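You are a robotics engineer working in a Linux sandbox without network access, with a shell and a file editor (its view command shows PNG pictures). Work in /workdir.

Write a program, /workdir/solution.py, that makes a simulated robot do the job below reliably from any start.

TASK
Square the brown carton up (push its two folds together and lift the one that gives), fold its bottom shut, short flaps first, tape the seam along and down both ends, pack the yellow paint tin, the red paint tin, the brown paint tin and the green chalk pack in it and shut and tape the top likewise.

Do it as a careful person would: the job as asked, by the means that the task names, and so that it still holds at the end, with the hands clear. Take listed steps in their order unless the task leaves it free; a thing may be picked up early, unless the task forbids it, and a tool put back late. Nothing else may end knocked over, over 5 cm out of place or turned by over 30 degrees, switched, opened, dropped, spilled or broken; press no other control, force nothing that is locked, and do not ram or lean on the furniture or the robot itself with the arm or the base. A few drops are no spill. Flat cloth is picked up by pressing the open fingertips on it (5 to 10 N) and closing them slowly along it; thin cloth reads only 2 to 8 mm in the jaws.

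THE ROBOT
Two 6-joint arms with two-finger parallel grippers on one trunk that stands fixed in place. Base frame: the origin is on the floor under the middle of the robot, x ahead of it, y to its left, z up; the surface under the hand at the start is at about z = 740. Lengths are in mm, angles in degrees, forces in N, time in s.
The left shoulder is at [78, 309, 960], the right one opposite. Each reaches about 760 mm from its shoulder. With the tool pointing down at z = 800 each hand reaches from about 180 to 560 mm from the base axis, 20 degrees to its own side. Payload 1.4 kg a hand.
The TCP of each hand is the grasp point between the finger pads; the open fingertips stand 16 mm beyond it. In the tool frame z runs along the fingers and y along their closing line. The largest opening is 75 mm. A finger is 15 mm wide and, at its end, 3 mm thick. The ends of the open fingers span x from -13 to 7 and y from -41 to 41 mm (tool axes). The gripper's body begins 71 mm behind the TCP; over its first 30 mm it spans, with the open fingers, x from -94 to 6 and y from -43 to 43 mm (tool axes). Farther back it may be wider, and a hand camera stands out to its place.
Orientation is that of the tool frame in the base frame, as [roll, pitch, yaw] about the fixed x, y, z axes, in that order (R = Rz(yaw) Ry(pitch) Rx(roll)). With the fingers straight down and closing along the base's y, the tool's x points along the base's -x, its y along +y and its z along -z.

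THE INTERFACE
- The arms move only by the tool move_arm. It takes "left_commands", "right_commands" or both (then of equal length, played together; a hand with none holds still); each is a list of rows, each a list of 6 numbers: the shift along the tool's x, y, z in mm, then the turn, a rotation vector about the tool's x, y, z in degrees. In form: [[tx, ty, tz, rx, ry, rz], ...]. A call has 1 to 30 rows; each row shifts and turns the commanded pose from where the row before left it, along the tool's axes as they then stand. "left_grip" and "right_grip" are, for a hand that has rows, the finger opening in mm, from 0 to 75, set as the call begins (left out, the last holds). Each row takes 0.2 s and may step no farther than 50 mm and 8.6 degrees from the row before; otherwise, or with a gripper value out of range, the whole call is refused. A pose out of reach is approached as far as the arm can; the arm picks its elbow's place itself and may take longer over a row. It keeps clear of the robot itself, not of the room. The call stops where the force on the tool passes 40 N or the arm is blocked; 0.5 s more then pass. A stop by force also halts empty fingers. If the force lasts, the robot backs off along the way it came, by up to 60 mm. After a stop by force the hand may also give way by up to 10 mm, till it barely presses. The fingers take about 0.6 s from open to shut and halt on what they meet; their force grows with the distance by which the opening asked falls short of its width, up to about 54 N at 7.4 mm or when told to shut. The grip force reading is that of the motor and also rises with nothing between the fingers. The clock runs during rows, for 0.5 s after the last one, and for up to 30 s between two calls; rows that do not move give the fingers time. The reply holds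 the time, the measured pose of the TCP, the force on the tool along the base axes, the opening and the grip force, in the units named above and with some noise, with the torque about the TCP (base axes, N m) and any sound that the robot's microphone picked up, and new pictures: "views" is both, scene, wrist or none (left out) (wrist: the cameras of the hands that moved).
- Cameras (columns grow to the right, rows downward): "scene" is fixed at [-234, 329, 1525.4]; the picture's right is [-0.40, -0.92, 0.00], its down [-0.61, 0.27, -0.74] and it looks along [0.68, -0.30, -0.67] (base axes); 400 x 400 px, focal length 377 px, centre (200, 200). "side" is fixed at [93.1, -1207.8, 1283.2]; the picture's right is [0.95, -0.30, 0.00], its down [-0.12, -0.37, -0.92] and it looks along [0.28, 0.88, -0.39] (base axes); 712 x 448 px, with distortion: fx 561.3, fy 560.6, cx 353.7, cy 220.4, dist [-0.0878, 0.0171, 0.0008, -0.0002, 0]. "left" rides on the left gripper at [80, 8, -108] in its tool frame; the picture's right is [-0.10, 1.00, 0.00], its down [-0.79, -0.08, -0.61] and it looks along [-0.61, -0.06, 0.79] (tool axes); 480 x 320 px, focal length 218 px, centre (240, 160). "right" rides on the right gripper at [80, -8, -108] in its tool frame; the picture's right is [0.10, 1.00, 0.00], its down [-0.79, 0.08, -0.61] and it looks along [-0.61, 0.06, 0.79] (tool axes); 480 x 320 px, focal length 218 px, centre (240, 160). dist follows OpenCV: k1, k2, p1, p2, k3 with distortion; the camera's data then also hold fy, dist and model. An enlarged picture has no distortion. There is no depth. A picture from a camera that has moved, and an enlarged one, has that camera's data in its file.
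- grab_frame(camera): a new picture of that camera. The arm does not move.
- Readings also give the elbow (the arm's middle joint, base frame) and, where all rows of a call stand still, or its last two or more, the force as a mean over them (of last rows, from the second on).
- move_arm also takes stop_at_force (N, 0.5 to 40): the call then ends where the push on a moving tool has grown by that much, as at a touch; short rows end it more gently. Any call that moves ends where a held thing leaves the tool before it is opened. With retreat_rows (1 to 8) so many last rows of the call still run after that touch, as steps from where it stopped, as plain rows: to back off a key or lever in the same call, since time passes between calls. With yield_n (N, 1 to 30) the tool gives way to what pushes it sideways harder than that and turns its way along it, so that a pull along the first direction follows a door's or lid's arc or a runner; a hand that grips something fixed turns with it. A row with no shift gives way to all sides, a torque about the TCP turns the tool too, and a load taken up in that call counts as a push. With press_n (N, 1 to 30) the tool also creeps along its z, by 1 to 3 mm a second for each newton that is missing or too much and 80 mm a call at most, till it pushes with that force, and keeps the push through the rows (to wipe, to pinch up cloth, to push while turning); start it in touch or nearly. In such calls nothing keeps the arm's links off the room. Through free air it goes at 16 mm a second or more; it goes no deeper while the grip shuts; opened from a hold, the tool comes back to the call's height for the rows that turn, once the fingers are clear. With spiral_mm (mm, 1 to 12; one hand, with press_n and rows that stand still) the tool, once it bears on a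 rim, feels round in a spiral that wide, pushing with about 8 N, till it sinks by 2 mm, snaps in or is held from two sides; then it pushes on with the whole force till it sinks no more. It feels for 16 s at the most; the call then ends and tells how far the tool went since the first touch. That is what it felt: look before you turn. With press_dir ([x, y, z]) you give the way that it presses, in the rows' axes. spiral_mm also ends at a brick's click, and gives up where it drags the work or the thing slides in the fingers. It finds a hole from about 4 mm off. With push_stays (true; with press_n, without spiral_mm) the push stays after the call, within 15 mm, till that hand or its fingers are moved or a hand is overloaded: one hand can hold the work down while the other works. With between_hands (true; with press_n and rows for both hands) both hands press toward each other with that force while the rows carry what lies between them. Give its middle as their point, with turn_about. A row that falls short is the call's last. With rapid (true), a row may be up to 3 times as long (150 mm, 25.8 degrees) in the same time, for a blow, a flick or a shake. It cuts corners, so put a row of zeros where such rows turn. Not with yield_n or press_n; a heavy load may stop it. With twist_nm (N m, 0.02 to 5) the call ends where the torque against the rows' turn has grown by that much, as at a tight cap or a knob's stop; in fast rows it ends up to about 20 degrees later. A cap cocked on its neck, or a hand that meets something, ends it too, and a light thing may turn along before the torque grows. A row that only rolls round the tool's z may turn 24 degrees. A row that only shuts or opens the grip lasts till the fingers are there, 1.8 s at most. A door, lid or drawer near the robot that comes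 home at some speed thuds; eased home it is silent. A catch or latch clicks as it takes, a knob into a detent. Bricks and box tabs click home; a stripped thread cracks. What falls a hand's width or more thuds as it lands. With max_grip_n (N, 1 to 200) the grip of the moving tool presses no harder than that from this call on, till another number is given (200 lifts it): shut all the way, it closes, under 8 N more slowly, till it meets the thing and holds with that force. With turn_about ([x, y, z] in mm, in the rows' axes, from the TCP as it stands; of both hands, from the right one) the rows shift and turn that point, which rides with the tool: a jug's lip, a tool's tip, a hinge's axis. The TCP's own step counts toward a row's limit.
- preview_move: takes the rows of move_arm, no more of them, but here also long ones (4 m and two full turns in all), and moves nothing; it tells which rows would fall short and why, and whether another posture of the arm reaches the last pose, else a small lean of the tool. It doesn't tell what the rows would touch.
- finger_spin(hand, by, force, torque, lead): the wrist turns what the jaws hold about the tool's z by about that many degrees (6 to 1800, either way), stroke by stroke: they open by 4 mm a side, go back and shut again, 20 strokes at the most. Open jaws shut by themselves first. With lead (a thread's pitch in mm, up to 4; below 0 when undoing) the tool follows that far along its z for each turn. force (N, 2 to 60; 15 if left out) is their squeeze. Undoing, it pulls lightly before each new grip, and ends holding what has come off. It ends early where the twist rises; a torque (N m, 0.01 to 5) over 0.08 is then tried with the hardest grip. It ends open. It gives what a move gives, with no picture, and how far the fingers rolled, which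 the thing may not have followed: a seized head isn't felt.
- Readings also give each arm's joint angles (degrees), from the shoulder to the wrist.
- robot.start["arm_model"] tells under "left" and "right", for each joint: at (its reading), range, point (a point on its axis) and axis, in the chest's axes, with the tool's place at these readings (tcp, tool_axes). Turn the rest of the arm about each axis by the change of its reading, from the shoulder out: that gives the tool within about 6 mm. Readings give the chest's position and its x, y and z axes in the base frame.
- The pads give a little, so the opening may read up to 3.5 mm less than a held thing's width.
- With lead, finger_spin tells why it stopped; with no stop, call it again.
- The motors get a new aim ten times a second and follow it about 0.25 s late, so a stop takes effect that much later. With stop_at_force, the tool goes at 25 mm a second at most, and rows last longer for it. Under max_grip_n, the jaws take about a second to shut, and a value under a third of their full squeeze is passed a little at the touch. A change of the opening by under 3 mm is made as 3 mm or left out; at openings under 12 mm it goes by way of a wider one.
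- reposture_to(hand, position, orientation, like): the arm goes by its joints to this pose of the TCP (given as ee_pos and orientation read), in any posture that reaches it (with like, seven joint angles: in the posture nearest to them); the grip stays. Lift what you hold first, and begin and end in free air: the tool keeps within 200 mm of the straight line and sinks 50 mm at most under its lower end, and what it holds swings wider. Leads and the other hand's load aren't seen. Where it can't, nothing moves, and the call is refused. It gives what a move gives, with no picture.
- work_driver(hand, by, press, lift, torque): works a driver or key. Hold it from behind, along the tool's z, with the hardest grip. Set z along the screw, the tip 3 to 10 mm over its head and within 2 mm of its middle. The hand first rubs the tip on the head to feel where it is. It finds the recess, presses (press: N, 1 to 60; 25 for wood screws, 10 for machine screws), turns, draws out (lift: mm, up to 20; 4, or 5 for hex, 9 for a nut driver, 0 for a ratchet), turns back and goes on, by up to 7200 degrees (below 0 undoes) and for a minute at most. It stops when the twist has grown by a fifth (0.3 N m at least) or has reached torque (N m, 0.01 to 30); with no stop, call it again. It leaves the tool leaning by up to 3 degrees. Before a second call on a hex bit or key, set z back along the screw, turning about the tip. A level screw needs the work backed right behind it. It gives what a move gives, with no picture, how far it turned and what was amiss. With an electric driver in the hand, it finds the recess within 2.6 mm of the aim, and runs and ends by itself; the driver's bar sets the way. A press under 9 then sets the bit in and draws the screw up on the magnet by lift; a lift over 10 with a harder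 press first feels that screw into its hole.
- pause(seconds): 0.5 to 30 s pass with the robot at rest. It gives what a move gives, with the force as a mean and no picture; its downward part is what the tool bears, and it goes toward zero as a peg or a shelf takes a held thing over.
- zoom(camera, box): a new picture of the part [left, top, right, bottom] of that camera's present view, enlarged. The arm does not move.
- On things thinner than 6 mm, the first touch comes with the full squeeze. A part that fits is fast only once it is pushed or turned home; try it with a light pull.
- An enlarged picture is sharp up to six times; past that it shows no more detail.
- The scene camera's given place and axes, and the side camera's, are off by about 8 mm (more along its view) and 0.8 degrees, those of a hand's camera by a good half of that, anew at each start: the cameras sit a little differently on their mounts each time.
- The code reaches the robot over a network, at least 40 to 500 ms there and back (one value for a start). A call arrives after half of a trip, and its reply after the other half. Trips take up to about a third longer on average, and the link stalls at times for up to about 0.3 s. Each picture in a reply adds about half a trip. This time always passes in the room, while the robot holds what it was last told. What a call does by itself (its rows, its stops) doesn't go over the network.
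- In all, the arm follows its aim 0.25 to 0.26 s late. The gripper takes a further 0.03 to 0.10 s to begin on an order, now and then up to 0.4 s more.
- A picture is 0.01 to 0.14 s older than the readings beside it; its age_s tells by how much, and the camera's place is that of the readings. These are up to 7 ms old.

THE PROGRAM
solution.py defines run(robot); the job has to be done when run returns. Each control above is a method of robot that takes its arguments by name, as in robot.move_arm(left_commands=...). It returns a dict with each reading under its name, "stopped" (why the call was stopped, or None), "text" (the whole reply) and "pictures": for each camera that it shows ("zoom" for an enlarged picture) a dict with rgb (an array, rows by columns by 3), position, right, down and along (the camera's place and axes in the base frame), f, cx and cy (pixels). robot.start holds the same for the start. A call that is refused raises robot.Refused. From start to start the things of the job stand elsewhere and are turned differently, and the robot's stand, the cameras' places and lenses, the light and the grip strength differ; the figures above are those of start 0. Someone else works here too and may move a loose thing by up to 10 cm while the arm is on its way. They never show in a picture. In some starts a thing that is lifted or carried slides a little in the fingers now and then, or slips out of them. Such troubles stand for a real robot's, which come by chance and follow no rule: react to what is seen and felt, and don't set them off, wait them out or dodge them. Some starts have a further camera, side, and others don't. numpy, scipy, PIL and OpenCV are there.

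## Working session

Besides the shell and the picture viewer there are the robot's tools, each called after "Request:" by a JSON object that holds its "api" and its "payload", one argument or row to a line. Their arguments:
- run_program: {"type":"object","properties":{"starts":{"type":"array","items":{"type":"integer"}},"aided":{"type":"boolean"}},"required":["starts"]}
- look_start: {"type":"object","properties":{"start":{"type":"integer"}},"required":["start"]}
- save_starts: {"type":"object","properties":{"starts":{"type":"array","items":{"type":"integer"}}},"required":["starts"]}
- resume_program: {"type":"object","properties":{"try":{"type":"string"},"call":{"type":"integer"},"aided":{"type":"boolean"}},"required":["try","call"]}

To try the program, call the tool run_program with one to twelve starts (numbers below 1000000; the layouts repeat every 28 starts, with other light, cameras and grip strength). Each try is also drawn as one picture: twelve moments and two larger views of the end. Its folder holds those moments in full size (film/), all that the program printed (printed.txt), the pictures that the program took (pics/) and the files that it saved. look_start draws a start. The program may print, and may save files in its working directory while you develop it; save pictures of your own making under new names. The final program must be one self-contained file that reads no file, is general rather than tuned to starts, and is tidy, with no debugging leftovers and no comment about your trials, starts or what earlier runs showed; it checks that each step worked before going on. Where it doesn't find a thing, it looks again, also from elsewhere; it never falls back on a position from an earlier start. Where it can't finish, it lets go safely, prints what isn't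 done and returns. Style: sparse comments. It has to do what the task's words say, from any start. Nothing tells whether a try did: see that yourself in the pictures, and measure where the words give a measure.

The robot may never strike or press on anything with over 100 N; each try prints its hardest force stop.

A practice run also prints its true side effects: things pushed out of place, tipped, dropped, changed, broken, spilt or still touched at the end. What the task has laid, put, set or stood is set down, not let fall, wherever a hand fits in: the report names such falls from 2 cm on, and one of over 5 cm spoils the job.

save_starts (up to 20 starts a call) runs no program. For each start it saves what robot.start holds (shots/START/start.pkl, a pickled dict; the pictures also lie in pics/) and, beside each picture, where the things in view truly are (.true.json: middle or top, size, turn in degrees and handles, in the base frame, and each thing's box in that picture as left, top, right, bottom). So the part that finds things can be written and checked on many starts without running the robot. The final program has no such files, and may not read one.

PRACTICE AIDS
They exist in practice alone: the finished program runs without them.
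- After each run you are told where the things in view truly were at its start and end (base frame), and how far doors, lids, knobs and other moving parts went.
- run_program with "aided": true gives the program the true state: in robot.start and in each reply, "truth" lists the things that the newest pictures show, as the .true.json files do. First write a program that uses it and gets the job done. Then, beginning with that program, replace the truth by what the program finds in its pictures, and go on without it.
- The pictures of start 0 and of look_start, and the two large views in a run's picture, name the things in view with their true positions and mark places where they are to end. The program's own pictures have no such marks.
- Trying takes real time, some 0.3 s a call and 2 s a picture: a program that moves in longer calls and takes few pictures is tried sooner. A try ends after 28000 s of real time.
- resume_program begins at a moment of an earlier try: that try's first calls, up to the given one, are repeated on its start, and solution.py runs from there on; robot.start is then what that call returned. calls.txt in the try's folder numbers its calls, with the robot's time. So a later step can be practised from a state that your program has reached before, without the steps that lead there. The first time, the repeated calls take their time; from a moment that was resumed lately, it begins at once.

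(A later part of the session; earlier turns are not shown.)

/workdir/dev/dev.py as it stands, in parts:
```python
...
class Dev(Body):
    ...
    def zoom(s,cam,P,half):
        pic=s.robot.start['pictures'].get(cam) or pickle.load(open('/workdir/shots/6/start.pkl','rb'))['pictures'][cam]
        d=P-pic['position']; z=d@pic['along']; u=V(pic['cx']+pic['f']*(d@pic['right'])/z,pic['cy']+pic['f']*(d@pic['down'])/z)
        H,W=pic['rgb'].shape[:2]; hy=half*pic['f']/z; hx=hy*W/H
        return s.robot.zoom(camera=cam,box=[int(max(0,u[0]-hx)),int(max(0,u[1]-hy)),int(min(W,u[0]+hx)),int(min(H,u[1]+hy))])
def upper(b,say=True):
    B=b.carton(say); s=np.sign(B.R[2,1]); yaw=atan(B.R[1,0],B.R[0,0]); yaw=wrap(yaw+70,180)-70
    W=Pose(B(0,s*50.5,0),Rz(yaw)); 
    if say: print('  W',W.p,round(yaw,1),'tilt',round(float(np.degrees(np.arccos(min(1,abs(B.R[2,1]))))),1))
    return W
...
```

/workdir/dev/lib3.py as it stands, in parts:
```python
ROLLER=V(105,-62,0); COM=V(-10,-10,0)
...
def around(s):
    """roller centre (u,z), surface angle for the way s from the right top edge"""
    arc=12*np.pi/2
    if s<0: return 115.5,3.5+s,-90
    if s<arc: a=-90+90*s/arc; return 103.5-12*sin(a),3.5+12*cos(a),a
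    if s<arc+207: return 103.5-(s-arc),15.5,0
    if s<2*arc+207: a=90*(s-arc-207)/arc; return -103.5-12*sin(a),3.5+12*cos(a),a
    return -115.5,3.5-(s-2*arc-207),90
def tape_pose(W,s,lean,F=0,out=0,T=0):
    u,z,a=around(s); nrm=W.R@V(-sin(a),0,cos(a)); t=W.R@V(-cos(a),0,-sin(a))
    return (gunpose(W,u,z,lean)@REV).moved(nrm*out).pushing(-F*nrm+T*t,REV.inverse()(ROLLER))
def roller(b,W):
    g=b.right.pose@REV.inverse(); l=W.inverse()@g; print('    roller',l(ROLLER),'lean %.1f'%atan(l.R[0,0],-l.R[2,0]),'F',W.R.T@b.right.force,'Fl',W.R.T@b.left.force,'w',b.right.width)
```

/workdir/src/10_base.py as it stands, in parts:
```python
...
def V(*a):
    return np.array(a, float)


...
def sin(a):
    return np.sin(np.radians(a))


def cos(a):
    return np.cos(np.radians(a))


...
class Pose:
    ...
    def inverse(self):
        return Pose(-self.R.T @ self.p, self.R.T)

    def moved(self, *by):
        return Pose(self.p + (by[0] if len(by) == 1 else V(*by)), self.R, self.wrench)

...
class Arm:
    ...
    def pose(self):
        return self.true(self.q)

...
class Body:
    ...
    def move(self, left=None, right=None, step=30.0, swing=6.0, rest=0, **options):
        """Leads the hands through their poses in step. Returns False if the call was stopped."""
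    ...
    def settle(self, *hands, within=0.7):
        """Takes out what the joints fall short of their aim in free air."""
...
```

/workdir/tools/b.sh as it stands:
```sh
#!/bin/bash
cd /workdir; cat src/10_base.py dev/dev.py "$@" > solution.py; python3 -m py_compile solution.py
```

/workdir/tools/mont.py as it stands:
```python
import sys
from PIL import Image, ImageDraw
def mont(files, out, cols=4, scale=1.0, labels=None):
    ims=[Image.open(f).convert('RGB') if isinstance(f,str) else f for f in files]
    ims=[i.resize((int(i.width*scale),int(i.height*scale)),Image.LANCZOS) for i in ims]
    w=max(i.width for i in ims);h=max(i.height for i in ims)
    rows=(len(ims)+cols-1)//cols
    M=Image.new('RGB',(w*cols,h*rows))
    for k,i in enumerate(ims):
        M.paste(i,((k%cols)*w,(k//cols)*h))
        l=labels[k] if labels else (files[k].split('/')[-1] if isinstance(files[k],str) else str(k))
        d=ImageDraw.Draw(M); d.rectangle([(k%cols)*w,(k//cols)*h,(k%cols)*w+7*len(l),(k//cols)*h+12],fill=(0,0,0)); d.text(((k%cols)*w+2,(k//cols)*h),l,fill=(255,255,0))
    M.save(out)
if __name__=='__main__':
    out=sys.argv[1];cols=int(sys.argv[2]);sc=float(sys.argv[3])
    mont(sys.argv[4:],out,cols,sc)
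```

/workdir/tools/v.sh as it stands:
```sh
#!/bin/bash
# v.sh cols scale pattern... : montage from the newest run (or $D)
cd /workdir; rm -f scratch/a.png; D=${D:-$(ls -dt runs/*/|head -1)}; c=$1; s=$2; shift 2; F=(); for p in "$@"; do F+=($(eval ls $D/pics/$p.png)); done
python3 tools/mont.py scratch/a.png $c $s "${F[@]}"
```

Request:
{"api": "resume_program", "payload": {
  "try": "051_start6",
  "call": 447,
  "aided": true
}}

```text
start 6: the program ran to its end; ended at 372 s after 14 calls; force stops 0; side effects: carton back bottom is still touched; carton front bottom is still touched; tape gun is still touched; picture: runs/052_start6/film.png
truly, at the start (base frame, mm): brown carton middle [420.0, -60.0, 742.0], turned -90.0 degrees; yellow paint tin middle [457.0, 199.0, 759.0], turned 2.0 degrees; brown carton inside top [375.0, -60.0, 813.0], turned -90.0 degrees; red paint tin middle [604.0, 130.0, 759.0], turned -175.0 degrees; brown paint tin middle [474.0, 302.0, 759.0], turned -159.0 degrees; green chalk pack middle [342.0, 296.0, 753.0], turned -70.0 degrees; brown carton left bottom flap middle [338.0, -30.0, 748.0], turned to 0.0 degrees (shut 90.0, open 0.0); brown carton front bottom flap middle [334.0, -60.0, 742.0], turned to 0.0 degrees (shut 90.0, open 0.0); brown carton left wall middle [420.0, -30.0, 748.0], turned to 2.0 degrees (shut 90.0, open 0.0); brown carton back bottom flap middle [334.0, -200.0, 751.0], turned to 0.0 degrees (shut 90.0, open 0.0); brown carton right bottom flap middle [338.0, -230.0, 744.0], turned to -0.0 degrees (shut 90.0, open 0.0); brown carton back wall middle [420.0, -200.0, 751.0], turned to 178.0 degrees (shut 90.0, open 0.0); brown carton left top flap middle [502.0, -30.0, 748.0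], turned to 0.0 degrees (shut 90.0, open 0.0); brown carton front top flap middle [506.0, -60.0, 742.0], turned to 0.0 degrees (shut 90.0, open 0.0); brown carton right wall middle [420.0, -230.0, 744.0], turned to 2.0 degrees (shut 90.0, open 0.0); brown carton back top flap middle [506.0, -200.0, 751.0], turned to 0.0 degrees (shut 90.0, open 0.0)
truly, at the end (base frame, mm): brown carton middle [397.0, -124.0, 861.0], turned -60.0 degrees; brown carton inside top [459.0, -89.0, 906.0], turned -60.0 degrees; green chalk pack middle [342.0, 296.0, 753.0], turned -70.0 degrees; brown carton left bottom flap middle [427.0, -35.0, 908.0], turned to 90.2 degrees (shut 90.0, open 0.0); brown carton front bottom flap middle [428.0, -106.0, 912.0], turned to 90.3 degrees (shut 90.0, open 0.0); red tape gun middle [474.0, -130.0, 1075.0], turned -61.0 degrees; brown carton left wall middle [410.0, -3.0, 861.0], turned to 87.3 degrees (shut 90.0, open 0.0); brown carton back bottom flap middle [494.0, -76.0, 912.0], turned to 90.4 degrees (shut 90.0, open 0.0); brown carton back wall middle [525.0, -59.0, 861.0], turned to 92.7 degrees (shut 90.0, open 0.0); brown carton right bottom flap middle [495.0, -148.0, 903.0], turned to 98.1 degrees (shut 90.0, open 0.0); brown carton left top flap middle [410.0, -3.0, 779.0], turned to -0.0 degrees (shut 90.0, open 0.0); brown carton front top flap middle [397.0, -124.0, 775.0], turned to 0.1 degrees (shut 90.0, open 0.0); brown carton right wall middle [511.0, -180.0, 861.0], turned to 87.3 degrees (shut 90.0, open 0.0); brown carton back top flap middle [524.0, -59.0, 775.0], turned to 1.6 degrees (shut 90.0, open 0.0); brown carton right top flap middle [511.0, -180.0, 779.0], turned to -0.0 degrees (shut 90.0, open 0.0); carton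 leaflet middle [789.0, -150.0, 873.0], turned -90.0 degrees
truly, parts that move: brown carton left bottom flap turns from 90 (shut) to 0 (open) degrees: 0 at the start, 0 to 90.2 on the way, 90.2 at the end; brown carton front bottom flap turns from 90 (shut) to 0 (open) degrees: 0 at the start, 0 to 90.3 on the way, 90.3 at the end; brown carton left wall turns from 90 (shut) to 0 (open) degrees: 2 at the start, 2 to 87.5 on the way, 87.3 at the end; brown carton back bottom flap turns from 90 (shut) to 0 (open) degrees: 0 at the start, 0 to 90.4 on the way, 90.4 at the end; brown carton right bottom flap turns from 90 (shut) to 0 (open) degrees: -0 at the start, -0 to 98.2 on the way, 98.1 at the end; brown carton back wall turns from 90 (shut) to 0 (open) degrees: 178 at the start, 92.5 to 178 on the way, 92.7 at the end; brown carton left top flap turns from 90 (shut) to 0 (open) degrees: 0 at the start, 0 to 0 on the way, -0 at the end; brown carton front top flap turns from 90 (shut) to 0 (open) degrees: 0 at the start, 0 to 0.7 on the way, 0.1 at the end
  T 449 brown[397, -124, 861]y-60t90 fb=90 kb=90 lb=90 rb=98 th=87
  W [460.5 -91.5 911.5] -60.3 tilt 0.0
   450 heard: rip
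    roller [110.1  -0.1 -46.7] lean 14.0 F [ 6.9  4.9 -1.8] Fl [ 0.  -0.6 14.2] w 21.8
  T 451 brown[397, -124, 861]y-60t90 fb=90 kb=90 lb=90 rb=98 th=87
    roller [110.5  -1.9 -10.5] lean 14.2 F [ 4.5  0.4 -8.7] Fl [ 0.1  0.2 15.5] w 21.8
  T 454 brown[397, -124, 861]y-60t90 fb=90 kb=90 lb=90 rb=98 th=87
    roller [109.7 -23.5  -8.9] lean 16.7 F [ 4.5  2.7 -3.1] Fl [-0.5 -0.2 14.4] w 21.8
  T 457 brown[397, -124, 861]y-60t90 fb=90 kb=90 lb=90 rb=98 th=87
   459 heard: snap, rip
    roller [29.5 -6.7 10.4] lean 16.3 F [1.2 4.4 2.6] Fl [-0.1 -0.5 13.8] w 21.8
  T 460 brown[397, -124, 861]y-60t90 fb=90 kb=90 lb=90 rb=98 th=87
time_s: 372.2
left_ee_pos: [421.6, -35.5, 926.4]
left_orientation: [-177.2, 32.3, 122.5]
left_contact_force: [-0.5, -0.2, 13.8]
left_moment: [-0.06, -0.02, 0.0]
left_gripper_width: 44.8
left_finger_force: 0.0
left_joint angles: [40.2, 31.6, 0.0, 79.2, 38.9, 78.1, -14.9]
left_elbow: [181.0, 198.0, 1185.1]
right_ee_pos: [455.4, -100.8, 1126.8]
right_orientation: [-127.0, 66.9, -100.2]
right_contact_force: [4.4, 1.1, 2.6]
right_moment: [-0.13, 0.12, 0.03]
right_gripper_width: 21.8
right_finger_force: 58.9
right_joint angles: [30.7, -11.3, 0.0, 113.9, 1.2, 95.9, -17.4]
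right_elbow: [32.9, -315.9, 1219.0]
right joints allow a turn about the tool's z of: [130.0, -100.0]
chest position: [-0.2, 0.1, 960.1]
chest axes: [[1.0, 0.0, 0.0002], [0.0, 1.0, 0.0], [-0.0002, 0.0, 1.0]]
heard: snap, rip
```

```bash
cd /workdir; tools/v.sh 2 0.8 '*zoom'
```

```text
(no output)
```

View /workdir/scratch/a.png

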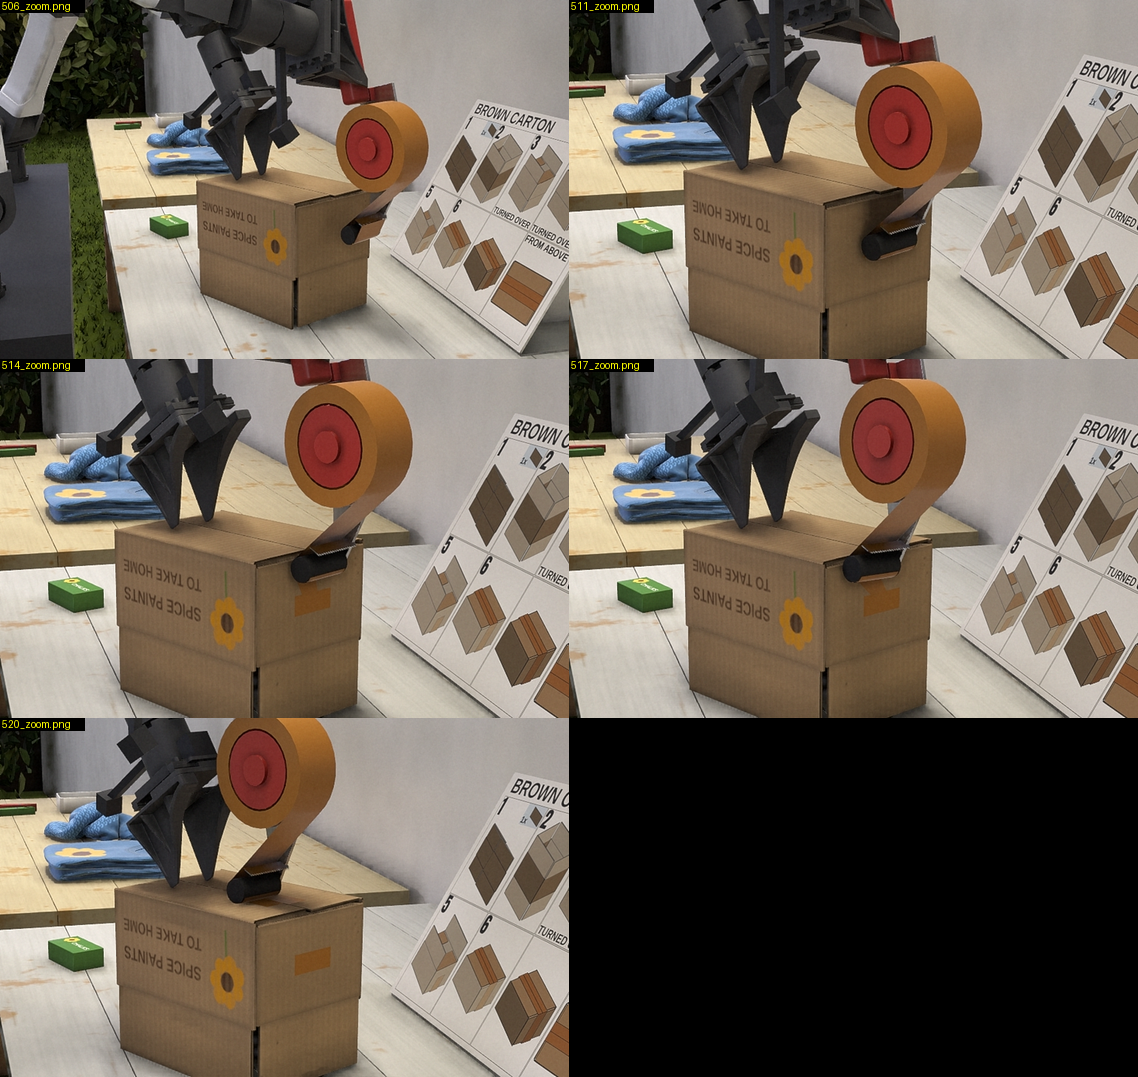

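```bash
cd /workdir; cat > dev/g6.py <<'E'
def run(robot):
    b=Dev(robot,('051_start6',447))
    W=upper(b)
    def go(P,z=True,**k):
        b.move(right=P,step=k.pop('step',5),swing=3,rest=2,**k); roller(b,W)
        if z: b.zoom('side',W(90,0,0),85)
    go([tape_pose(W,-50,15,0,15),tape_pose(W,-50,15,5)])
    go([tape_pose(W,-38,15,5,0,4)])
    go([tape_pose(W,-25,15,5,0,4)])
    go([tape_pose(W,-12,15,5,0,4)])
    go([tape_pose(W,0,15,5,0,4)])
    go([tape_pose(W,s,15,5,0,4) for s in (5,10)])
    go([tape_pose(W,s,15,5,0,4) for s in (15,20)])
    go([tape_pose(W,40,15,5,0,4)])
    go([tape_pose(W,80,15,5,0,4)])
E
tools/b.sh dev/lib2.py dev/lib3.py dev/g6.py
```

```text
(no output)
```

Request:
{"api": "resume_program", "payload": {
  "try": "051_start6",
  "call": 447,
  "aided": false
}}

```text
start 6: the program crashed; ended at 364 s after 2 calls; force stops 0; side effects: carton back bottom is still touched; carton front bottom is still touched; tape gun is still touched; picture: runs/053_start6/film.png
truly, at the start (base frame, mm): brown carton middle [420.0, -60.0, 742.0], turned -90.0 degrees; yellow paint tin middle [457.0, 199.0, 759.0], turned 2.0 degrees; brown carton inside top [375.0, -60.0, 813.0], turned -90.0 degrees; red paint tin middle [604.0, 130.0, 759.0], turned -175.0 degrees; brown paint tin middle [474.0, 302.0, 759.0], turned -159.0 degrees; green chalk pack middle [342.0, 296.0, 753.0], turned -70.0 degrees; brown carton left bottom flap middle [338.0, -30.0, 748.0], turned to 0.0 degrees (shut 90.0, open 0.0); brown carton front bottom flap middle [334.0, -60.0, 742.0], turned to 0.0 degrees (shut 90.0, open 0.0); brown carton left wall middle [420.0, -30.0, 748.0], turned to 2.0 degrees (shut 90.0, open 0.0); brown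 carton back bottom flap middle [334.0, -200.0, 751.0], turned to 0.0 degrees (shut 90.0, open 0.0); brown carton right bottom flap middle [338.0, -230.0, 744.0], turned to -0.0 degrees (shut 90.0, open 0.0); brown carton back wall middle [420.0, -200.0, 751.0], turned to 178.0 degrees (shut 90.0, open 0.0); brown carton left top flap middle [502.0, -30.0, 748.0], turned to 0.0 degrees (shut 90.0, open 0.0); brown carton front top flap middle [506.0, -60.0, 742.0], turned to 0.0 degrees (shut 90.0, open 0.0); brown carton right wall middle [420.0, -230.0, 744.0], turned to 2.0 degrees (shut 90.0, open 0.0); brown carton back top flap middle [506.0, -200.0, 751.0], turned to 0.0 degrees (shut 90.0, open 0.0)
truly, at the end (base frame, mm): brown carton middle [397.0, -124.0, 861.0], turned -60.0 degrees; brown carton inside top [459.0, -89.0, 906.0], turned -60.0 degrees; green chalk pack middle [342.0, 296.0, 753.0], turned -70.0 degrees; brown carton left bottom flap middle [427.0, -35.0, 908.0], turned to 90.1 degrees (shut 90.0, open 0.0); brown carton front bottom flap middle [428.0, -106.0, 912.0], turned to 90.3 degrees (shut 90.0, open 0.0); red tape gun middle [537.0, -235.0, 1024.0], turned -57.0 degrees; brown carton left wall middle [410.0, -3.0, 861.0], turned to 87.3 degrees (shut 90.0, open 0.0); brown carton back bottom flap middle [494.0, -76.0, 912.0], turned to 90.3 degrees (shut 90.0, open 0.0); brown carton back wall middle [525.0, -59.0, 861.0], turned to 92.7 degrees (shut 90.0, open 0.0); brown carton right bottom flap middle [495.0, -149.0, 903.0], turned to 98.1 degrees (shut 90.0, open 0.0); brown carton front top flap middle [397.0, -124.0, 775.0], turned to 0.1 degrees (shut 90.0, open 0.0); brown carton right wall middle [511.0, -180.0, 861.0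], turned to 87.3 degrees (shut 90.0, open 0.0); brown carton right top flap middle [511.0, -180.0, 779.0], turned to -0.0 degrees (shut 90.0, open 0.0); carton leaflet middle [789.0, -150.0, 873.0], turned -90.0 degrees
truly, parts that move: brown carton left bottom flap turns from 90 (shut) to 0 (open) degrees: 0 at the start, 0 to 90.1 on the way, 90.1 at the end; brown carton front bottom flap turns from 90 (shut) to 0 (open) degrees: 0 at the start, 0 to 90.3 on the way, 90.3 at the end; brown carton left wall turns from 90 (shut) to 0 (open) degrees: 2 at the start, 2 to 87.3 on the way, 87.3 at the end; brown carton back bottom flap turns from 90 (shut) to 0 (open) degrees: 0 at the start, 0 to 90.3 on the way, 90.3 at the end; brown carton right bottom flap turns from 90 (shut) to 0 (open) degrees: -0 at the start, -0 to 98.1 on the way, 98.1 at the end; brown carton back wall turns from 90 (shut) to 0 (open) degrees: 178 at the start, 92.7 to 178 on the way, 92.7 at the end; brown carton left top flap turns from 90 (shut) to 0 (open) degrees: 0 at the start, 0 to 0 on the way, 0 at the end; brown carton front top flap turns from 90 (shut) to 0 (open) degrees: 0 at the start, 0 to 0.1 on the way, 0.1 at the end
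  T 449
Traceback (most recent call last):
  File "solution.py", line 571, in run
    W=upper(b)
  File "solution.py", line 428, in upper
    B=b.carton(say); s=np.sign(B.R[2,1]); yaw=atan(B.R[1,0],B.R[0,0]); yaw=wrap(yaw+70,180)-70
  File "solution.py", line 415, in carton
    F=s.fresh; f=g('brown carton')
                 ~^^^^^^^^^^^^^^^^
  File "solution.py", line 413, in <lambda>
    t=s.truth(('side','scene'),say); g=lambda n: V(*t[n]['centre'])
                                                    ~^^^
KeyError: 'brown carton'
```

Request:
{"api": "resume_program", "payload": {
  "try": "051_start6",
  "call": 447,
  "aided": true
}}

```text
start 6: the program ran to its end; ended at 381 s after 20 calls; force stops 0; side effects: carton back bottom is still touched; carton front bottom is still touched; tape gun is still touched; picture: runs/054_start6/film.png
truly, at the start (base frame, mm): brown carton middle [420.0, -60.0, 742.0], turned -90.0 degrees; yellow paint tin middle [457.0, 199.0, 759.0], turned 2.0 degrees; brown carton inside top [375.0, -60.0, 813.0], turned -90.0 degrees; red paint tin middle [604.0, 130.0, 759.0], turned -175.0 degrees; brown paint tin middle [474.0, 302.0, 759.0], turned -159.0 degrees; green chalk pack middle [342.0, 296.0, 753.0], turned -70.0 degrees; brown carton left bottom flap middle [338.0, -30.0, 748.0], turned to 0.0 degrees (shut 90.0, open 0.0); brown carton front bottom flap middle [334.0, -60.0, 742.0], turned to 0.0 degrees (shut 90.0, open 0.0); brown carton left wall middle [420.0, -30.0, 748.0], turned to 2.0 degrees (shut 90.0, open 0.0); brown carton back bottom flap middle [334.0, -200.0, 751.0], turned to 0.0 degrees (shut 90.0, open 0.0); brown carton right bottom flap middle [338.0, -230.0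, 744.0], turned to -0.0 degrees (shut 90.0, open 0.0); brown carton back wall middle [420.0, -200.0, 751.0], turned to 178.0 degrees (shut 90.0, open 0.0); brown carton left top flap middle [502.0, -30.0, 748.0], turned to 0.0 degrees (shut 90.0, open 0.0); brown carton front top flap middle [506.0, -60.0, 742.0], turned to 0.0 degrees (shut 90.0, open 0.0); brown carton right wall middle [420.0, -230.0, 744.0], turned to 2.0 degrees (shut 90.0, open 0.0); brown carton back top flap middle [506.0, -200.0, 751.0], turned to 0.0 degrees (shut 90.0, open 0.0)
truly, at the end (base frame, mm): brown carton middle [397.0, -124.0, 861.0], turned -60.0 degrees; brown carton inside top [459.0, -89.0, 906.0], turned -60.0 degrees; green chalk pack middle [342.0, 296.0, 753.0], turned -70.0 degrees; brown carton left bottom flap middle [427.0, -35.0, 908.0], turned to 90.1 degrees (shut 90.0, open 0.0); brown carton front bottom flap middle [428.0, -106.0, 912.0], turned to 90.4 degrees (shut 90.0, open 0.0); red tape gun middle [472.0, -116.0, 1074.0], turned -53.0 degrees; brown carton left wall middle [410.0, -3.0, 861.0], turned to 87.3 degrees (shut 90.0, open 0.0); brown carton back bottom flap middle [494.0, -76.0, 912.0], turned to 90.3 degrees (shut 90.0, open 0.0); brown carton back wall middle [525.0, -59.0, 861.0], turned to 92.7 degrees (shut 90.0, open 0.0); brown carton right bottom flap middle [495.0, -148.0, 903.0], turned to 98.1 degrees (shut 90.0, open 0.0); brown carton front top flap middle [397.0, -124.0, 775.0], turned to 0.1 degrees (shut 90.0, open 0.0); brown carton right wall middle [511.0, -180.0, 861.0], turned to 87.3 degrees (shut 90.0, open 0.0); brown carton right top flap middle [511.0, -180.0, 779.0], turned to -0.0 degrees (shut 90.0, open 0.0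); carton leaflet middle [789.0, -150.0, 873.0], turned -90.0 degrees
truly, parts that move: brown carton left bottom flap turns from 90 (shut) to 0 (open) degrees: 0 at the start, 0 to 90.1 on the way, 90.1 at the end; brown carton front bottom flap turns from 90 (shut) to 0 (open) degrees: 0 at the start, 0 to 90.4 on the way, 90.4 at the end; brown carton left wall turns from 90 (shut) to 0 (open) degrees: 2 at the start, 2 to 87.3 on the way, 87.3 at the end; brown carton back bottom flap turns from 90 (shut) to 0 (open) degrees: 0 at the start, 0 to 90.3 on the way, 90.3 at the end; brown carton right bottom flap turns from 90 (shut) to 0 (open) degrees: -0 at the start, -0 to 98.1 on the way, 98.1 at the end; brown carton back wall turns from 90 (shut) to 0 (open) degrees: 178 at the start, 92.7 to 178 on the way, 92.7 at the end; brown carton left top flap turns from 90 (shut) to 0 (open) degrees: 0 at the start, 0 to 0 on the way, 0 at the end; brown carton front top flap turns from 90 (shut) to 0 (open) degrees: 0 at the start, 0 to 0.1 on the way, 0.1 at the end
  T 449 brown[397, -124, 861]y-60t90 fb=90 kb=90 lb=90 rb=98 th=87
  W [460.5 -91.5 911.5] -60.3 tilt 0.0
   450 heard: rip
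    roller [108.8  -1.7 -46.6] lean 13.9 F [ 8.   4.7 -1.9] Fl [ 0.  -0.6 14.3] w 21.8
   452 heard: rip
    roller [110.8  20.4  -7.4] lean 15.1 F [ 5.6  0.1 -6.5] Fl [-0.1 -0.3 14.3] w 21.8
    roller [71.1 30.5 13.3] lean 10.5 F [ 0.6 -1.  -7.7] Fl [-0.2 -0.3 14. ] w 21.8
    roller [65.9 25.  19.9] lean 9.7 F [-0.2  0.  -8.2] Fl [ 0.1 -0.1 14.2] w 21.8
    roller [65.3 24.7 31.2] lean 9.7 F [ 0.6  0.7 -7.7] Fl [ 0.1 -0.2 14.4] w 21.8
   460 heard: snap, rip
    roller [39.3  2.1 12.3] lean 6.0 F [ 1.  -0.8 -5.6] Fl [-0.3 -0.1 14.1] w 21.8
    roller [40.8 -1.3 10.7] lean 6.9 F [ 0.7  0.3 -0.7] Fl [-0.4 -0.1 13.9] w 21.8
    roller [32.7 -1.5 10.6] lean 8.1 F [2.2 4.5 2.5] Fl [-0.4 -0.  14.2] w 21.8
   466 heard: rip
    roller [-0.9 -2.7 10.9] lean 9.5 F [1.9 4.  1.7] Fl [-0.4 -0.3 14. ] w 21.8
```

```bash
cd /workdir; rm $(ls -dt runs/*/|head -1)pics/506_zoom.png; tools/v.sh 3 0.65 '*zoom'
```

```text
rm: cannot remove 'runs/054_start6/pics/506_zoom.png': No such file or directory
```

View /workdir/scratch/a.png

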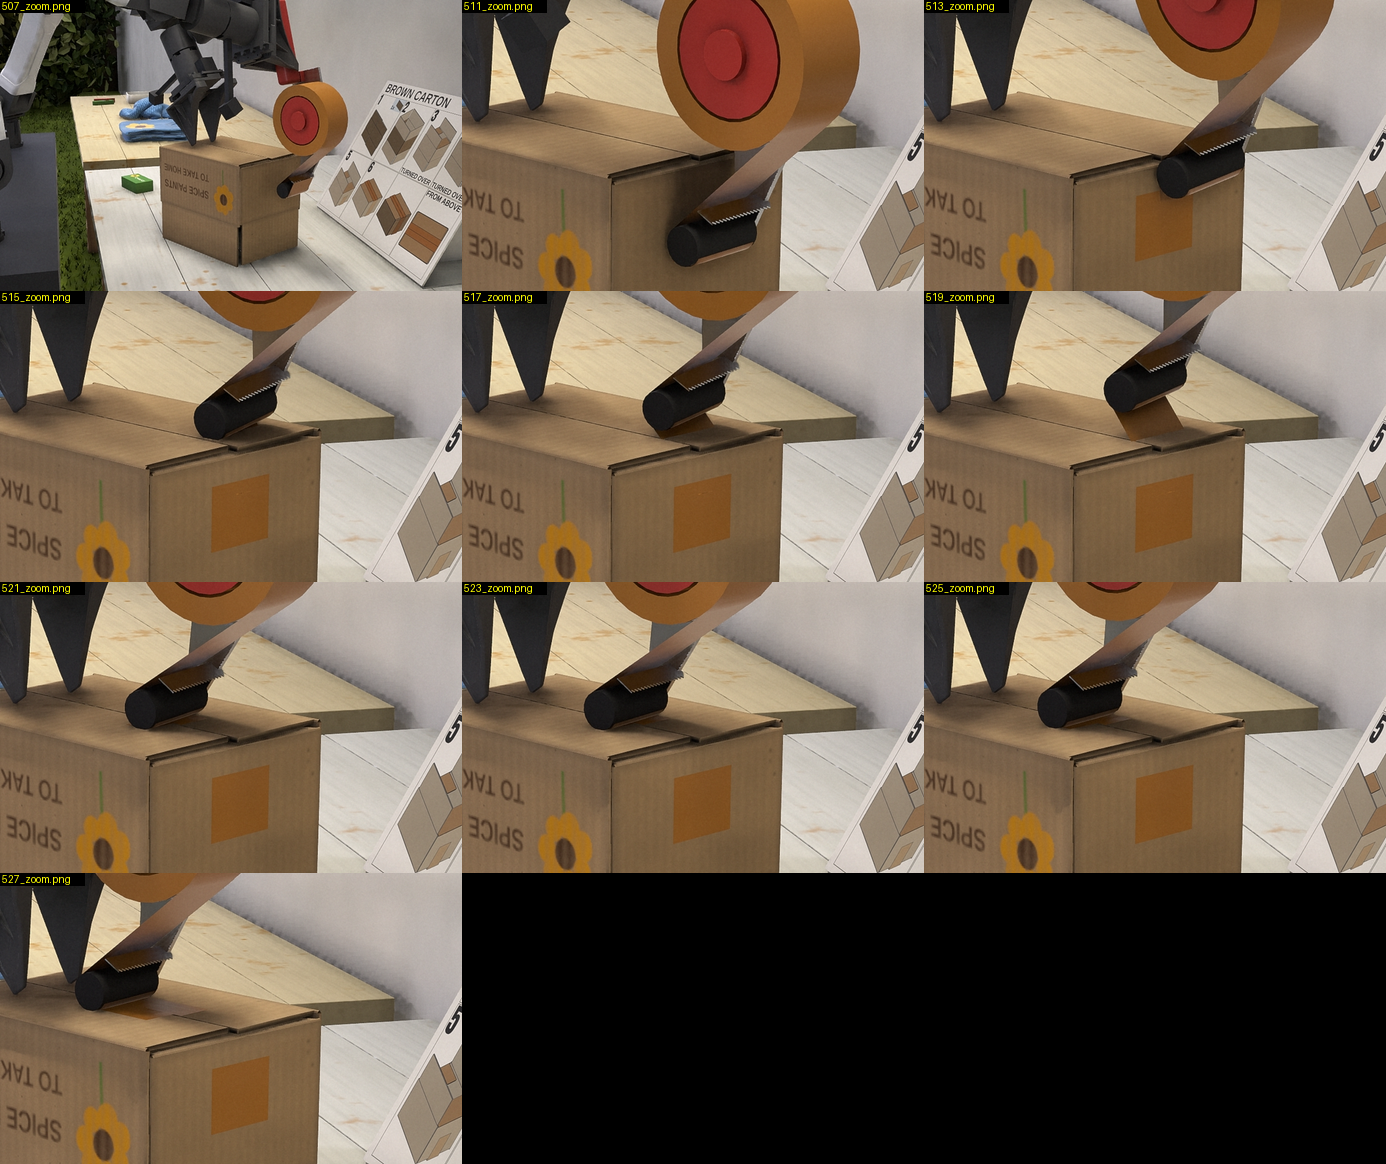

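```bash
cd /workdir; cat >> dev/lib3.py <<'E'
def roll_to(b,W,ss,lean,F,T=0.5,gain=0.7,hold=None):
    bias=b.keep.get('bias',np.zeros(3))
    for s in ss:
        u,z,a=around(s); nrm=V(-sin(a),0,cos(a)); t=V(-cos(a),0,-sin(a)); f=F(s) if callable(F) else F; l=lean(s) if callable(lean) else lean
        b.keep['bias']=bias
        b.move(right=tape_pose(W,s,l,f,0,T).moved(W.R@bias),step=6,swing=3,**({'left':hold} if hold else {}))
        p=(W.inverse()@b.right.pose@REV.inverse())(ROLLER)+nrm*f*1.0; e=V(u,0,z)-p
        print('    %d s %.0f F %.1f p'%(b.robot.n,s,f),p,'e t %.1f n %.1f out %.1f'%(e@t,e[1],-e@nrm),'bias',bias,W.R.T@b.right.force)
        bias=bias+gain*(e-nrm*(e@nrm)); b.keep['bias']=bias
E
cat > dev/g6.py <<'E'
def run(robot):
    b=Dev(robot,('051_start6',447))
    W=upper(b); Z=lambda: b.zoom('side',W(90,0,0),85)
    b.move(right=[tape_pose(W,-50,15,0,15),tape_pose(W,-50,15,0,3)],step=5); b.settle('right')
    roll_to(b,W,[-50,-44,-36,-28],15,2.5); Z()
    roll_to(b,W,[-20,-12,-6],15,2.5); Z()
    roll_to(b,W,[-2,2,6,10],15,1.5); Z()
    roll_to(b,W,[14,18,22,28],15,1.5); Z()
    roll_to(b,W,[36,46,56],15,2.5); Z()
    roll_to(b,W,[70,85,100],15,2.5); Z()
E
tools/b.sh dev/lib2.py dev/lib3.py dev/g6.py
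```

```text
(no output)
```

Request:
{"api": "resume_program", "payload": {
  "try": "051_start6",
  "call": 447,
  "aided": true
}}

```text
start 6: the program ran to its end; ended at 389 s after 32 calls; force stops 0; side effects: carton back bottom is still touched; carton front bottom is still touched; tape gun is still touched; picture: runs/055_start6/film.png
truly, at the start (base frame, mm): brown carton middle [420.0, -60.0, 742.0], turned -90.0 degrees; yellow paint tin middle [457.0, 199.0, 759.0], turned 2.0 degrees; brown carton inside top [375.0, -60.0, 813.0], turned -90.0 degrees; red paint tin middle [604.0, 130.0, 759.0], turned -175.0 degrees; brown paint tin middle [474.0, 302.0, 759.0], turned -159.0 degrees; green chalk pack middle [342.0, 296.0, 753.0], turned -70.0 degrees; brown carton left bottom flap middle [338.0, -30.0, 748.0], turned to 0.0 degrees (shut 90.0, open 0.0); brown carton front bottom flap middle [334.0, -60.0, 742.0], turned to 0.0 degrees (shut 90.0, open 0.0); brown carton left wall middle [420.0, -30.0, 748.0], turned to 2.0 degrees (shut 90.0, open 0.0); brown carton back bottom flap middle [334.0, -200.0, 751.0], turned to 0.0 degrees (shut 90.0, open 0.0); brown carton right bottom flap middle [338.0, -230.0, 744.0], turned to -0.0 degrees (shut 90.0, open 0.0); brown carton back wall middle [420.0, -200.0, 751.0], turned to 178.0 degrees (shut 90.0, open 0.0); brown carton left top flap middle [502.0, -30.0, 748.0], turned to 0.0 degrees (shut 90.0, open 0.0); brown carton front top flap middle [506.0, -60.0, 742.0], turned to 0.0 degrees (shut 90.0, open 0.0); brown carton right wall middle [420.0, -230.0, 744.0], turned to 2.0 degrees (shut 90.0, open 0.0); brown carton back top flap middle [506.0, -200.0, 751.0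], turned to 0.0 degrees (shut 90.0, open 0.0)
truly, at the end (base frame, mm): brown carton middle [397.0, -124.0, 861.0], turned -60.0 degrees; brown carton inside top [459.0, -89.0, 906.0], turned -60.0 degrees; green chalk pack middle [342.0, 296.0, 753.0], turned -70.0 degrees; brown carton left bottom flap middle [427.0, -35.0, 908.0], turned to 90.1 degrees (shut 90.0, open 0.0); brown carton front bottom flap middle [428.0, -106.0, 912.0], turned to 90.3 degrees (shut 90.0, open 0.0); red tape gun middle [474.0, -124.0, 1076.0], turned -54.0 degrees; brown carton left wall middle [411.0, -3.0, 861.0], turned to 87.3 degrees (shut 90.0, open 0.0); brown carton back bottom flap middle [494.0, -76.0, 912.0], turned to 90.3 degrees (shut 90.0, open 0.0); brown carton back wall middle [525.0, -59.0, 861.0], turned to 92.7 degrees (shut 90.0, open 0.0); brown carton right bottom flap middle [495.0, -149.0, 903.0], turned to 98.1 degrees (shut 90.0, open 0.0); brown carton front top flap middle [397.0, -124.0, 775.0], turned to 0.1 degrees (shut 90.0, open 0.0); brown carton right wall middle [511.0, -180.0, 861.0], turned to 87.3 degrees (shut 90.0, open 0.0); brown carton right top flap middle [511.0, -180.0, 779.0], turned to -0.0 degrees (shut 90.0, open 0.0); carton leaflet middle [789.0, -150.0, 873.0], turned -90.0 degrees
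truly, parts that move: brown carton left bottom flap turns from 90 (shut) to 0 (open) degrees: 0 at the start, 0 to 90.1 on the way, 90.1 at the end; brown carton front bottom flap turns from 90 (shut) to 0 (open) degrees: 0 at the start, 0 to 90.3 on the way, 90.3 at the end; brown carton left wall turns from 90 (shut) to 0 (open) degrees: 2 at the start, 2 to 87.3 on the way, 87.3 at the end; brown carton back bottom flap turns from 90 (shut) to 0 (open) degrees: 0 at the start, 0 to 90.4 on the way, 90.3 at the end; brown carton right bottom flap turns from 90 (shut) to 0 (open) degrees: -0 at the start, -0 to 98.1 on the way, 98.1 at the end; brown carton back wall turns from 90 (shut) to 0 (open) degrees: 178 at the start, 92.7 to 178 on the way, 92.7 at the end; brown carton left top flap turns from 90 (shut) to 0 (open) degrees: 0 at the start, 0 to 0 on the way, 0 at the end; brown carton front top flap turns from 90 (shut) to 0 (open) degrees: 0 at the start, 0 to 0.1 on the way, 0.1 at the end
  T 449 brown[397, -124, 861]y-60t90 fb=90 kb=90 lb=90 rb=98 th=87
  W [460.5 -91.5 911.5] -60.3 tilt 0.0
    453 s -50 F 2.5 p [114.5   0.4 -46.7] e t 0.2 n -0.4 out -1.0 bias [0. 0. 0.] [ 4.4  0.6 -5.6]
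    454 s -44 F 2.5 p [115.3   1.8 -40.9] e t 0.4 n -1.8 out -0.2 bias [ 0.  -0.3  0.2] [ 3.   0.6 -7.9]
    455 s -36 F 2.5 p [115.4   2.1 -30.8] e t -1.7 n -2.1 out -0.1 bias [-0.  -1.5  0.4] [ 2.7  0.1 -6.9]
    456 s -28 F 2.5 p [115.    0.7 -23.1] e t -1.4 n -0.7 out -0.5 bias [ 0.  -3.  -0.8] [ 0.5  1.  -8.7]
    458 s -20 F 2.5 p [115.3   0.4 -17.2] e t 0.7 n -0.4 out -0.2 bias [ 0.  -3.5 -1.8] [ 1.5  1.  -6.8]
    459 s -12 F 2.5 p [115.2   0.1  -9. ] e t 0.5 n -0.1 out -0.3 bias [ 0.  -3.8 -1.3] [ 2.   1.1 -7.3]
    460 s -6 F 2.5 p [114.    0.9  -0.9] e t -1.6 n -0.9 out -1.5 bias [ 0.  -3.9 -1. ] [ 1.1  0.9 -7.5]
    462 s -2 F 1.5 p [111.   -0.1   4. ] e t -2.5 n 0.1 out -4.5 bias [ 0.  -4.5 -2.1] [ 0.5  1.1 -9.4]
    463 s 2 F 1.5 p [109.2  -0.3   6.1] e t -1.6 n 0.3 out -5.9 bias [ 0.  -4.4 -3.8] [ 0.8 -1.2 -6.5]
    464 s 6 F 1.5 p [108.2  -0.9   7.4] e t -1.1 n 0.9 out -6.0 bias [ 0.2 -4.2 -4.9] [ 1.5 -0.4 -6. ]
    465 s 10 F 1.5 p [107.1  -1.6   8.7] e t -0.8 n 1.6 out -5.7 bias [ 0.6 -3.6 -5.6] [ 1.5 -0.5 -5.6]
    467 s 14 F 1.5 p [104.2  -1.4  10.6] e t -2.2 n 1.4 out -5.2 bias [ 1.  -2.5 -6. ] [ 2.  -5.2 -9. ]
    468 s 18 F 1.5 p [103.4  -1.2  10.9] e t -0.7 n 1.2 out -4.6 bias [ 2.4 -1.5 -6.6] [-1.7 -4.1 -8.2]
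    469 s 22 F 1.5 p [102.8  -1.1  11.1] e t 2.4 n 1.1 out -4.4 bias [ 2.8 -0.7 -6.7] [ 2.7 -1.4 -5.3]
    470 s 28 F 1.5 p [95.2  2.1 12.4] e t 0.8 n -2.1 out -3.1 bias [ 1.1  0.1 -6.7] [ 2.1  1.6 -3. ]
    472 s 36 F 2.5 p [83.4  1.6 13.5] e t -3.0 n -1.6 out -2.0 bias [ 0.6 -1.3 -6.7] [2.1 3.9 0.8]
    473 s 46 F 2.5 p [74.7 -0.8 13.4] e t -1.7 n 0.8 out -2.1 bias [ 2.7 -2.4 -6.7] [1.8 3.7 0.5]
    474 s 56 F 2.5 p [65.9 -0.2 13.6] e t -0.5 n 0.2 out -1.9 bias [ 3.8 -1.9 -6.7] [3.1 6.8 1.4]
    476 s 70 F 2.5 p [52.1  0.2 13.6] e t -0.3 n -0.2 out -1.9 bias [ 4.2 -1.7 -6.7] [2.4 2.3 1.3]
    477 s 85 F 2.5 p [37.  -1.  13.6] e t -0.3 n 1.0 out -1.9 bias [ 4.4 -1.9 -6.7] [1.6 3.8 2.6]
    478 s 100 F 2.5 p [21.9 -0.7 13.7] e t -0.5 n 0.7 out -1.8 bias [ 4.6 -1.2 -6.7] [ 0.9  1.8 -0.3]
```

```bash
cd /workdir; rm $(ls $(ls -dt runs/*/|head -1)pics/*zoom.png|head -1); tools/v.sh 3 0.65 '*zoom'
```

```text
(no output)
```

View /workdir/scratch/a.png

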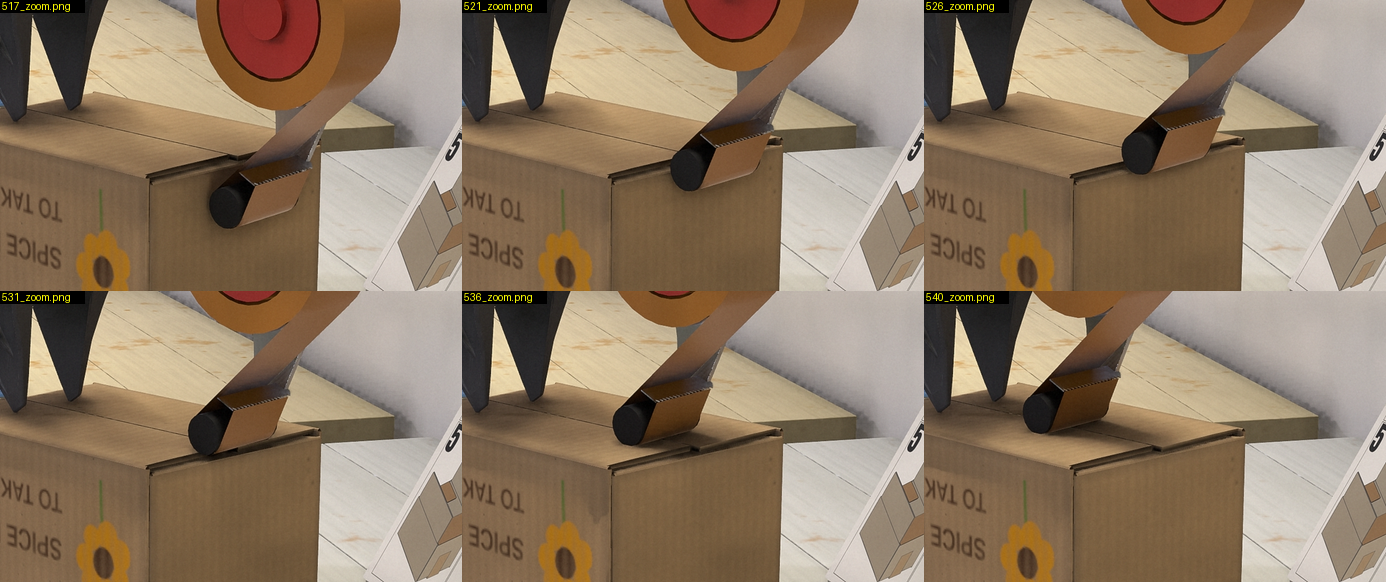

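```bash
cd /workdir; cat > dev/g6.py <<'E'
def run(robot):
    b=Dev(robot,('051_start6',447))
    W=upper(b); Z=lambda: b.zoom('side',W(90,0,0),85)
    b.move(right=[tape_pose(W,-50,15,0,15),tape_pose(W,-50,15,0,3)],step=5); b.settle('right')
    roll_to(b,W,[-50,-44,-36,-28],15,6); Z()
    roll_to(b,W,[-20,-13,-9],15,6); Z()
    roll_to(b,W,[-6,-2,3,8],15,2); Z()
    roll_to(b,W,[14,20,26],15,2); Z()
    b.keep['bias']=b.keep['bias']*V(1,1,0)
    roll_to(b,W,[28,36,46,56],15,6); Z()
    roll_to(b,W,[70,85,100],15,6); Z()
E
tools/b.sh dev/lib2.py dev/lib3.py dev/g6.py
```

```text
(no output)
```

Request:
{"api": "resume_program", "payload": {
  "try": "051_start6",
  "call": 447,
  "aided": true
}}

```text
start 6: the program ran to its end; ended at 392 s after 33 calls; force stops 0; side effects: carton back bottom is still touched; carton front bottom is still touched; tape gun is still touched; picture: runs/056_start6/film.png
truly, at the start (base frame, mm): brown carton middle [420.0, -60.0, 742.0], turned -90.0 degrees; yellow paint tin middle [457.0, 199.0, 759.0], turned 2.0 degrees; brown carton inside top [375.0, -60.0, 813.0], turned -90.0 degrees; red paint tin middle [604.0, 130.0, 759.0], turned -175.0 degrees; brown paint tin middle [474.0, 302.0, 759.0], turned -159.0 degrees; green chalk pack middle [342.0, 296.0, 753.0], turned -70.0 degrees; brown carton left bottom flap middle [338.0, -30.0, 748.0], turned to 0.0 degrees (shut 90.0, open 0.0); brown carton front bottom flap middle [334.0, -60.0, 742.0], turned to 0.0 degrees (shut 90.0, open 0.0); brown carton left wall middle [420.0, -30.0, 748.0], turned to 2.0 degrees (shut 90.0, open 0.0); brown carton back bottom flap middle [334.0, -200.0, 751.0], turned to 0.0 degrees (shut 90.0,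 open 0.0); brown carton right bottom flap middle [338.0, -230.0, 744.0], turned to -0.0 degrees (shut 90.0, open 0.0); brown carton back wall middle [420.0, -200.0, 751.0], turned to 178.0 degrees (shut 90.0, open 0.0); brown carton left top flap middle [502.0, -30.0, 748.0], turned to 0.0 degrees (shut 90.0, open 0.0); brown carton front top flap middle [506.0, -60.0, 742.0], turned to 0.0 degrees (shut 90.0, open 0.0); brown carton right wall middle [420.0, -230.0, 744.0], turned to 2.0 degrees (shut 90.0, open 0.0); brown carton back top flap middle [506.0, -200.0, 751.0], turned to 0.0 degrees (shut 90.0, open 0.0)
truly, at the end (base frame, mm): brown carton middle [397.0, -124.0, 861.0], turned -60.0 degrees; brown carton inside top [459.0, -88.0, 906.0], turned -60.0 degrees; green chalk pack middle [342.0, 296.0, 753.0], turned -70.0 degrees; brown carton left bottom flap middle [427.0, -34.0, 908.0], turned to 90.8 degrees (shut 90.0, open 0.0); brown carton front bottom flap middle [428.0, -106.0, 912.0], turned to 90.4 degrees (shut 90.0, open 0.0); red tape gun middle [473.0, -108.0, 1075.0], turned -58.0 degrees; brown carton left wall middle [410.0, -3.0, 861.0], turned to 87.3 degrees (shut 90.0, open 0.0); brown carton back bottom flap middle [494.0, -76.0, 912.0], turned to 90.4 degrees (shut 90.0, open 0.0); brown carton back wall middle [525.0, -58.0, 861.0], turned to 92.7 degrees (shut 90.0, open 0.0); brown carton right bottom flap middle [495.0, -148.0, 903.0], turned to 98.1 degrees (shut 90.0, open 0.0); brown carton front top flap middle [397.0, -124.0, 775.0], turned to 0.1 degrees (shut 90.0, open 0.0); brown carton right wall middle [511.0, -180.0, 861.0], turned to 87.3 degrees (shut 90.0, open 0.0); brown carton right top flap middle [511.0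, -180.0, 779.0], turned to -0.0 degrees (shut 90.0, open 0.0); carton leaflet middle [789.0, -150.0, 873.0], turned -90.0 degrees
truly, parts that move: brown carton left bottom flap turns from 90 (shut) to 0 (open) degrees: 0 at the start, 0 to 90.8 on the way, 90.8 at the end; brown carton front bottom flap turns from 90 (shut) to 0 (open) degrees: 0 at the start, 0 to 90.4 on the way, 90.4 at the end; brown carton left wall turns from 90 (shut) to 0 (open) degrees: 2 at the start, 2 to 87.3 on the way, 87.3 at the end; brown carton back bottom flap turns from 90 (shut) to 0 (open) degrees: 0 at the start, 0 to 90.4 on the way, 90.4 at the end; brown carton right bottom flap turns from 90 (shut) to 0 (open) degrees: -0 at the start, -0 to 98.1 on the way, 98.1 at the end; brown carton back wall turns from 90 (shut) to 0 (open) degrees: 178 at the start, 92.7 to 178 on the way, 92.7 at the end; brown carton left top flap turns from 90 (shut) to 0 (open) degrees: 0 at the start, 0 to 0 on the way, 0 at the end; brown carton front top flap turns from 90 (shut) to 0 (open) degrees: 0 at the start, 0 to 0.1 on the way, 0.1 at the end
  T 449 brown[397, -124, 861]y-60t90 fb=90 kb=90 lb=90 rb=98 th=87
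  W [460.5 -91.5 911.5] -60.3 tilt 0.0
    454 s -50 F 6.0 p [115.    1.6 -46.6] e t 0.1 n -1.6 out -0.5 bias [0. 0. 0.] [ 8.5  3.1 -3.3]
   455 heard: rip
    455 s -44 F 6.0 p [114.4   0.1 -40.4] e t -0.1 n -0.1 out -1.1 bias [ 0.  -1.1  0.1] [ 8.7  4.5 -4.9]
    456 s -36 F 6.0 p [114.2  -0.6 -35.3] e t 2.8 n 0.6 out -1.3 bias [ 0.  -1.2  0. ] [ 6.3  0.3 -8.2]
    457 s -28 F 6.0 p [114.5  -1.  -25.1] e t 0.6 n 1.0 out -1.0 bias [-0.  -0.8  2. ] [ 5.7 -0.7 -8. ]
   459 heard: rip
    459 s -20 F 6.0 p [114.3  -0.4 -17.3] e t 0.8 n 0.4 out -1.2 bias [-0.  -0.   2.4] [ 5.9 -0.5 -8.8]
    460 s -13 F 6.0 p [114.3  -0.1  -9.6] e t 0.1 n 0.1 out -1.2 bias [-0.   0.2  3. ] [ 4.8 -1.  -7.3]
    461 s -9 F 6.0 p [114.3  -0.   -5.6] e t 0.1 n 0.0 out -1.2 bias [-0.   0.3  3.1] [ 5.9  0.2 -7.7]
    463 s -6 F 2.0 p [109.    4.7   4.7] e t -7.2 n -4.7 out -6.5 bias [-0.   0.3  3.2] [ 2.6  2.5 -6. ]
    464 s -2 F 2.0 p [105.2   4.4  10.1] e t -8.6 n -4.4 out -10.3 bias [-0.  -3.  -1.8] [2.  5.1 0.3]
    465 s 3 F 2.0 p [105.8   3.4  10.1] e t -5.8 n -3.4 out -8.1 bias [-0.  -6.  -7.8] [1.7 5.4 0.1]
    466 s 8 F 2.0 p [105.1   2.    9.9] e t -4.0 n -2.0 out -6.8 bias [  1.   -8.4 -11.8] [ 0.3  1.1 -3.9]
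    468 s 14 F 2.0 p [107.5  -5.4   5.9] e t 2.8 n 5.4 out -8.2 bias [  2.8  -9.8 -14. ] [ 2.8  5.1 -0.8]
    469 s 20 F 2.0 p [107.7  -9.8   3.6] e t 5.3 n 9.8 out -11.9 bias [  1.   -6.  -13.3] [ 1.5 -4.3 -6.8]
    470 s 26 F 2.0 p [106.7  -3.4   2.9] e t 10.4 n 3.4 out -12.6 bias [ -2.8   0.9 -13.3] [ 1.5 -6.3 -5.8]
   472 heard: rip
    472 s 28 F 6.0 p [104.3 -12.    7.2] e t 9.9 n 12.0 out -8.3 bias [-10.    3.2  -0. ] [ 3.1 -3.7 -4.5]
    473 s 36 F 6.0 p [102.6  -8.8   7.4] e t 16.2 n 8.8 out -8.1 bias [-16.9  11.6   0. ] [ 6.  -0.9 -0.5]
    474 s 46 F 6.0 p [100.6  -7.3   7.5] e t 24.3 n 7.3 out -8.0 bias [-28.3  17.8   0. ] [ 6.7 -4.5 -3.7]
    475 s 56 F 6.0 p [86.9 -1.4 14.4] e t 20.6 n 1.4 out -1.1 bias [-45.3  22.9   0. ] [ 3.9 -5.  -1.3]
    477 s 70 F 6.0 p [14.7 17.1 15.3] e t -37.6 n -17.1 out -0.2 bias [-59.7  23.9   0. ] [ 7.2 -1.2 -3.1]
   478 heard: rip
    478 s 85 F 6.0 p [ 9.7  8.5 15.8] e t -27.7 n -8.5 out 0.3 bias [-33.3  12.    0. ] [-0.4  3.2  2.1]
   479 heard: rip
    479 s 100 F 6.0 p [ 7.9  3.6 15.9] e t -14.4 n -3.6 out 0.4 bias [-14.   6.   0.] [-1.8  4.5  2.4]
```

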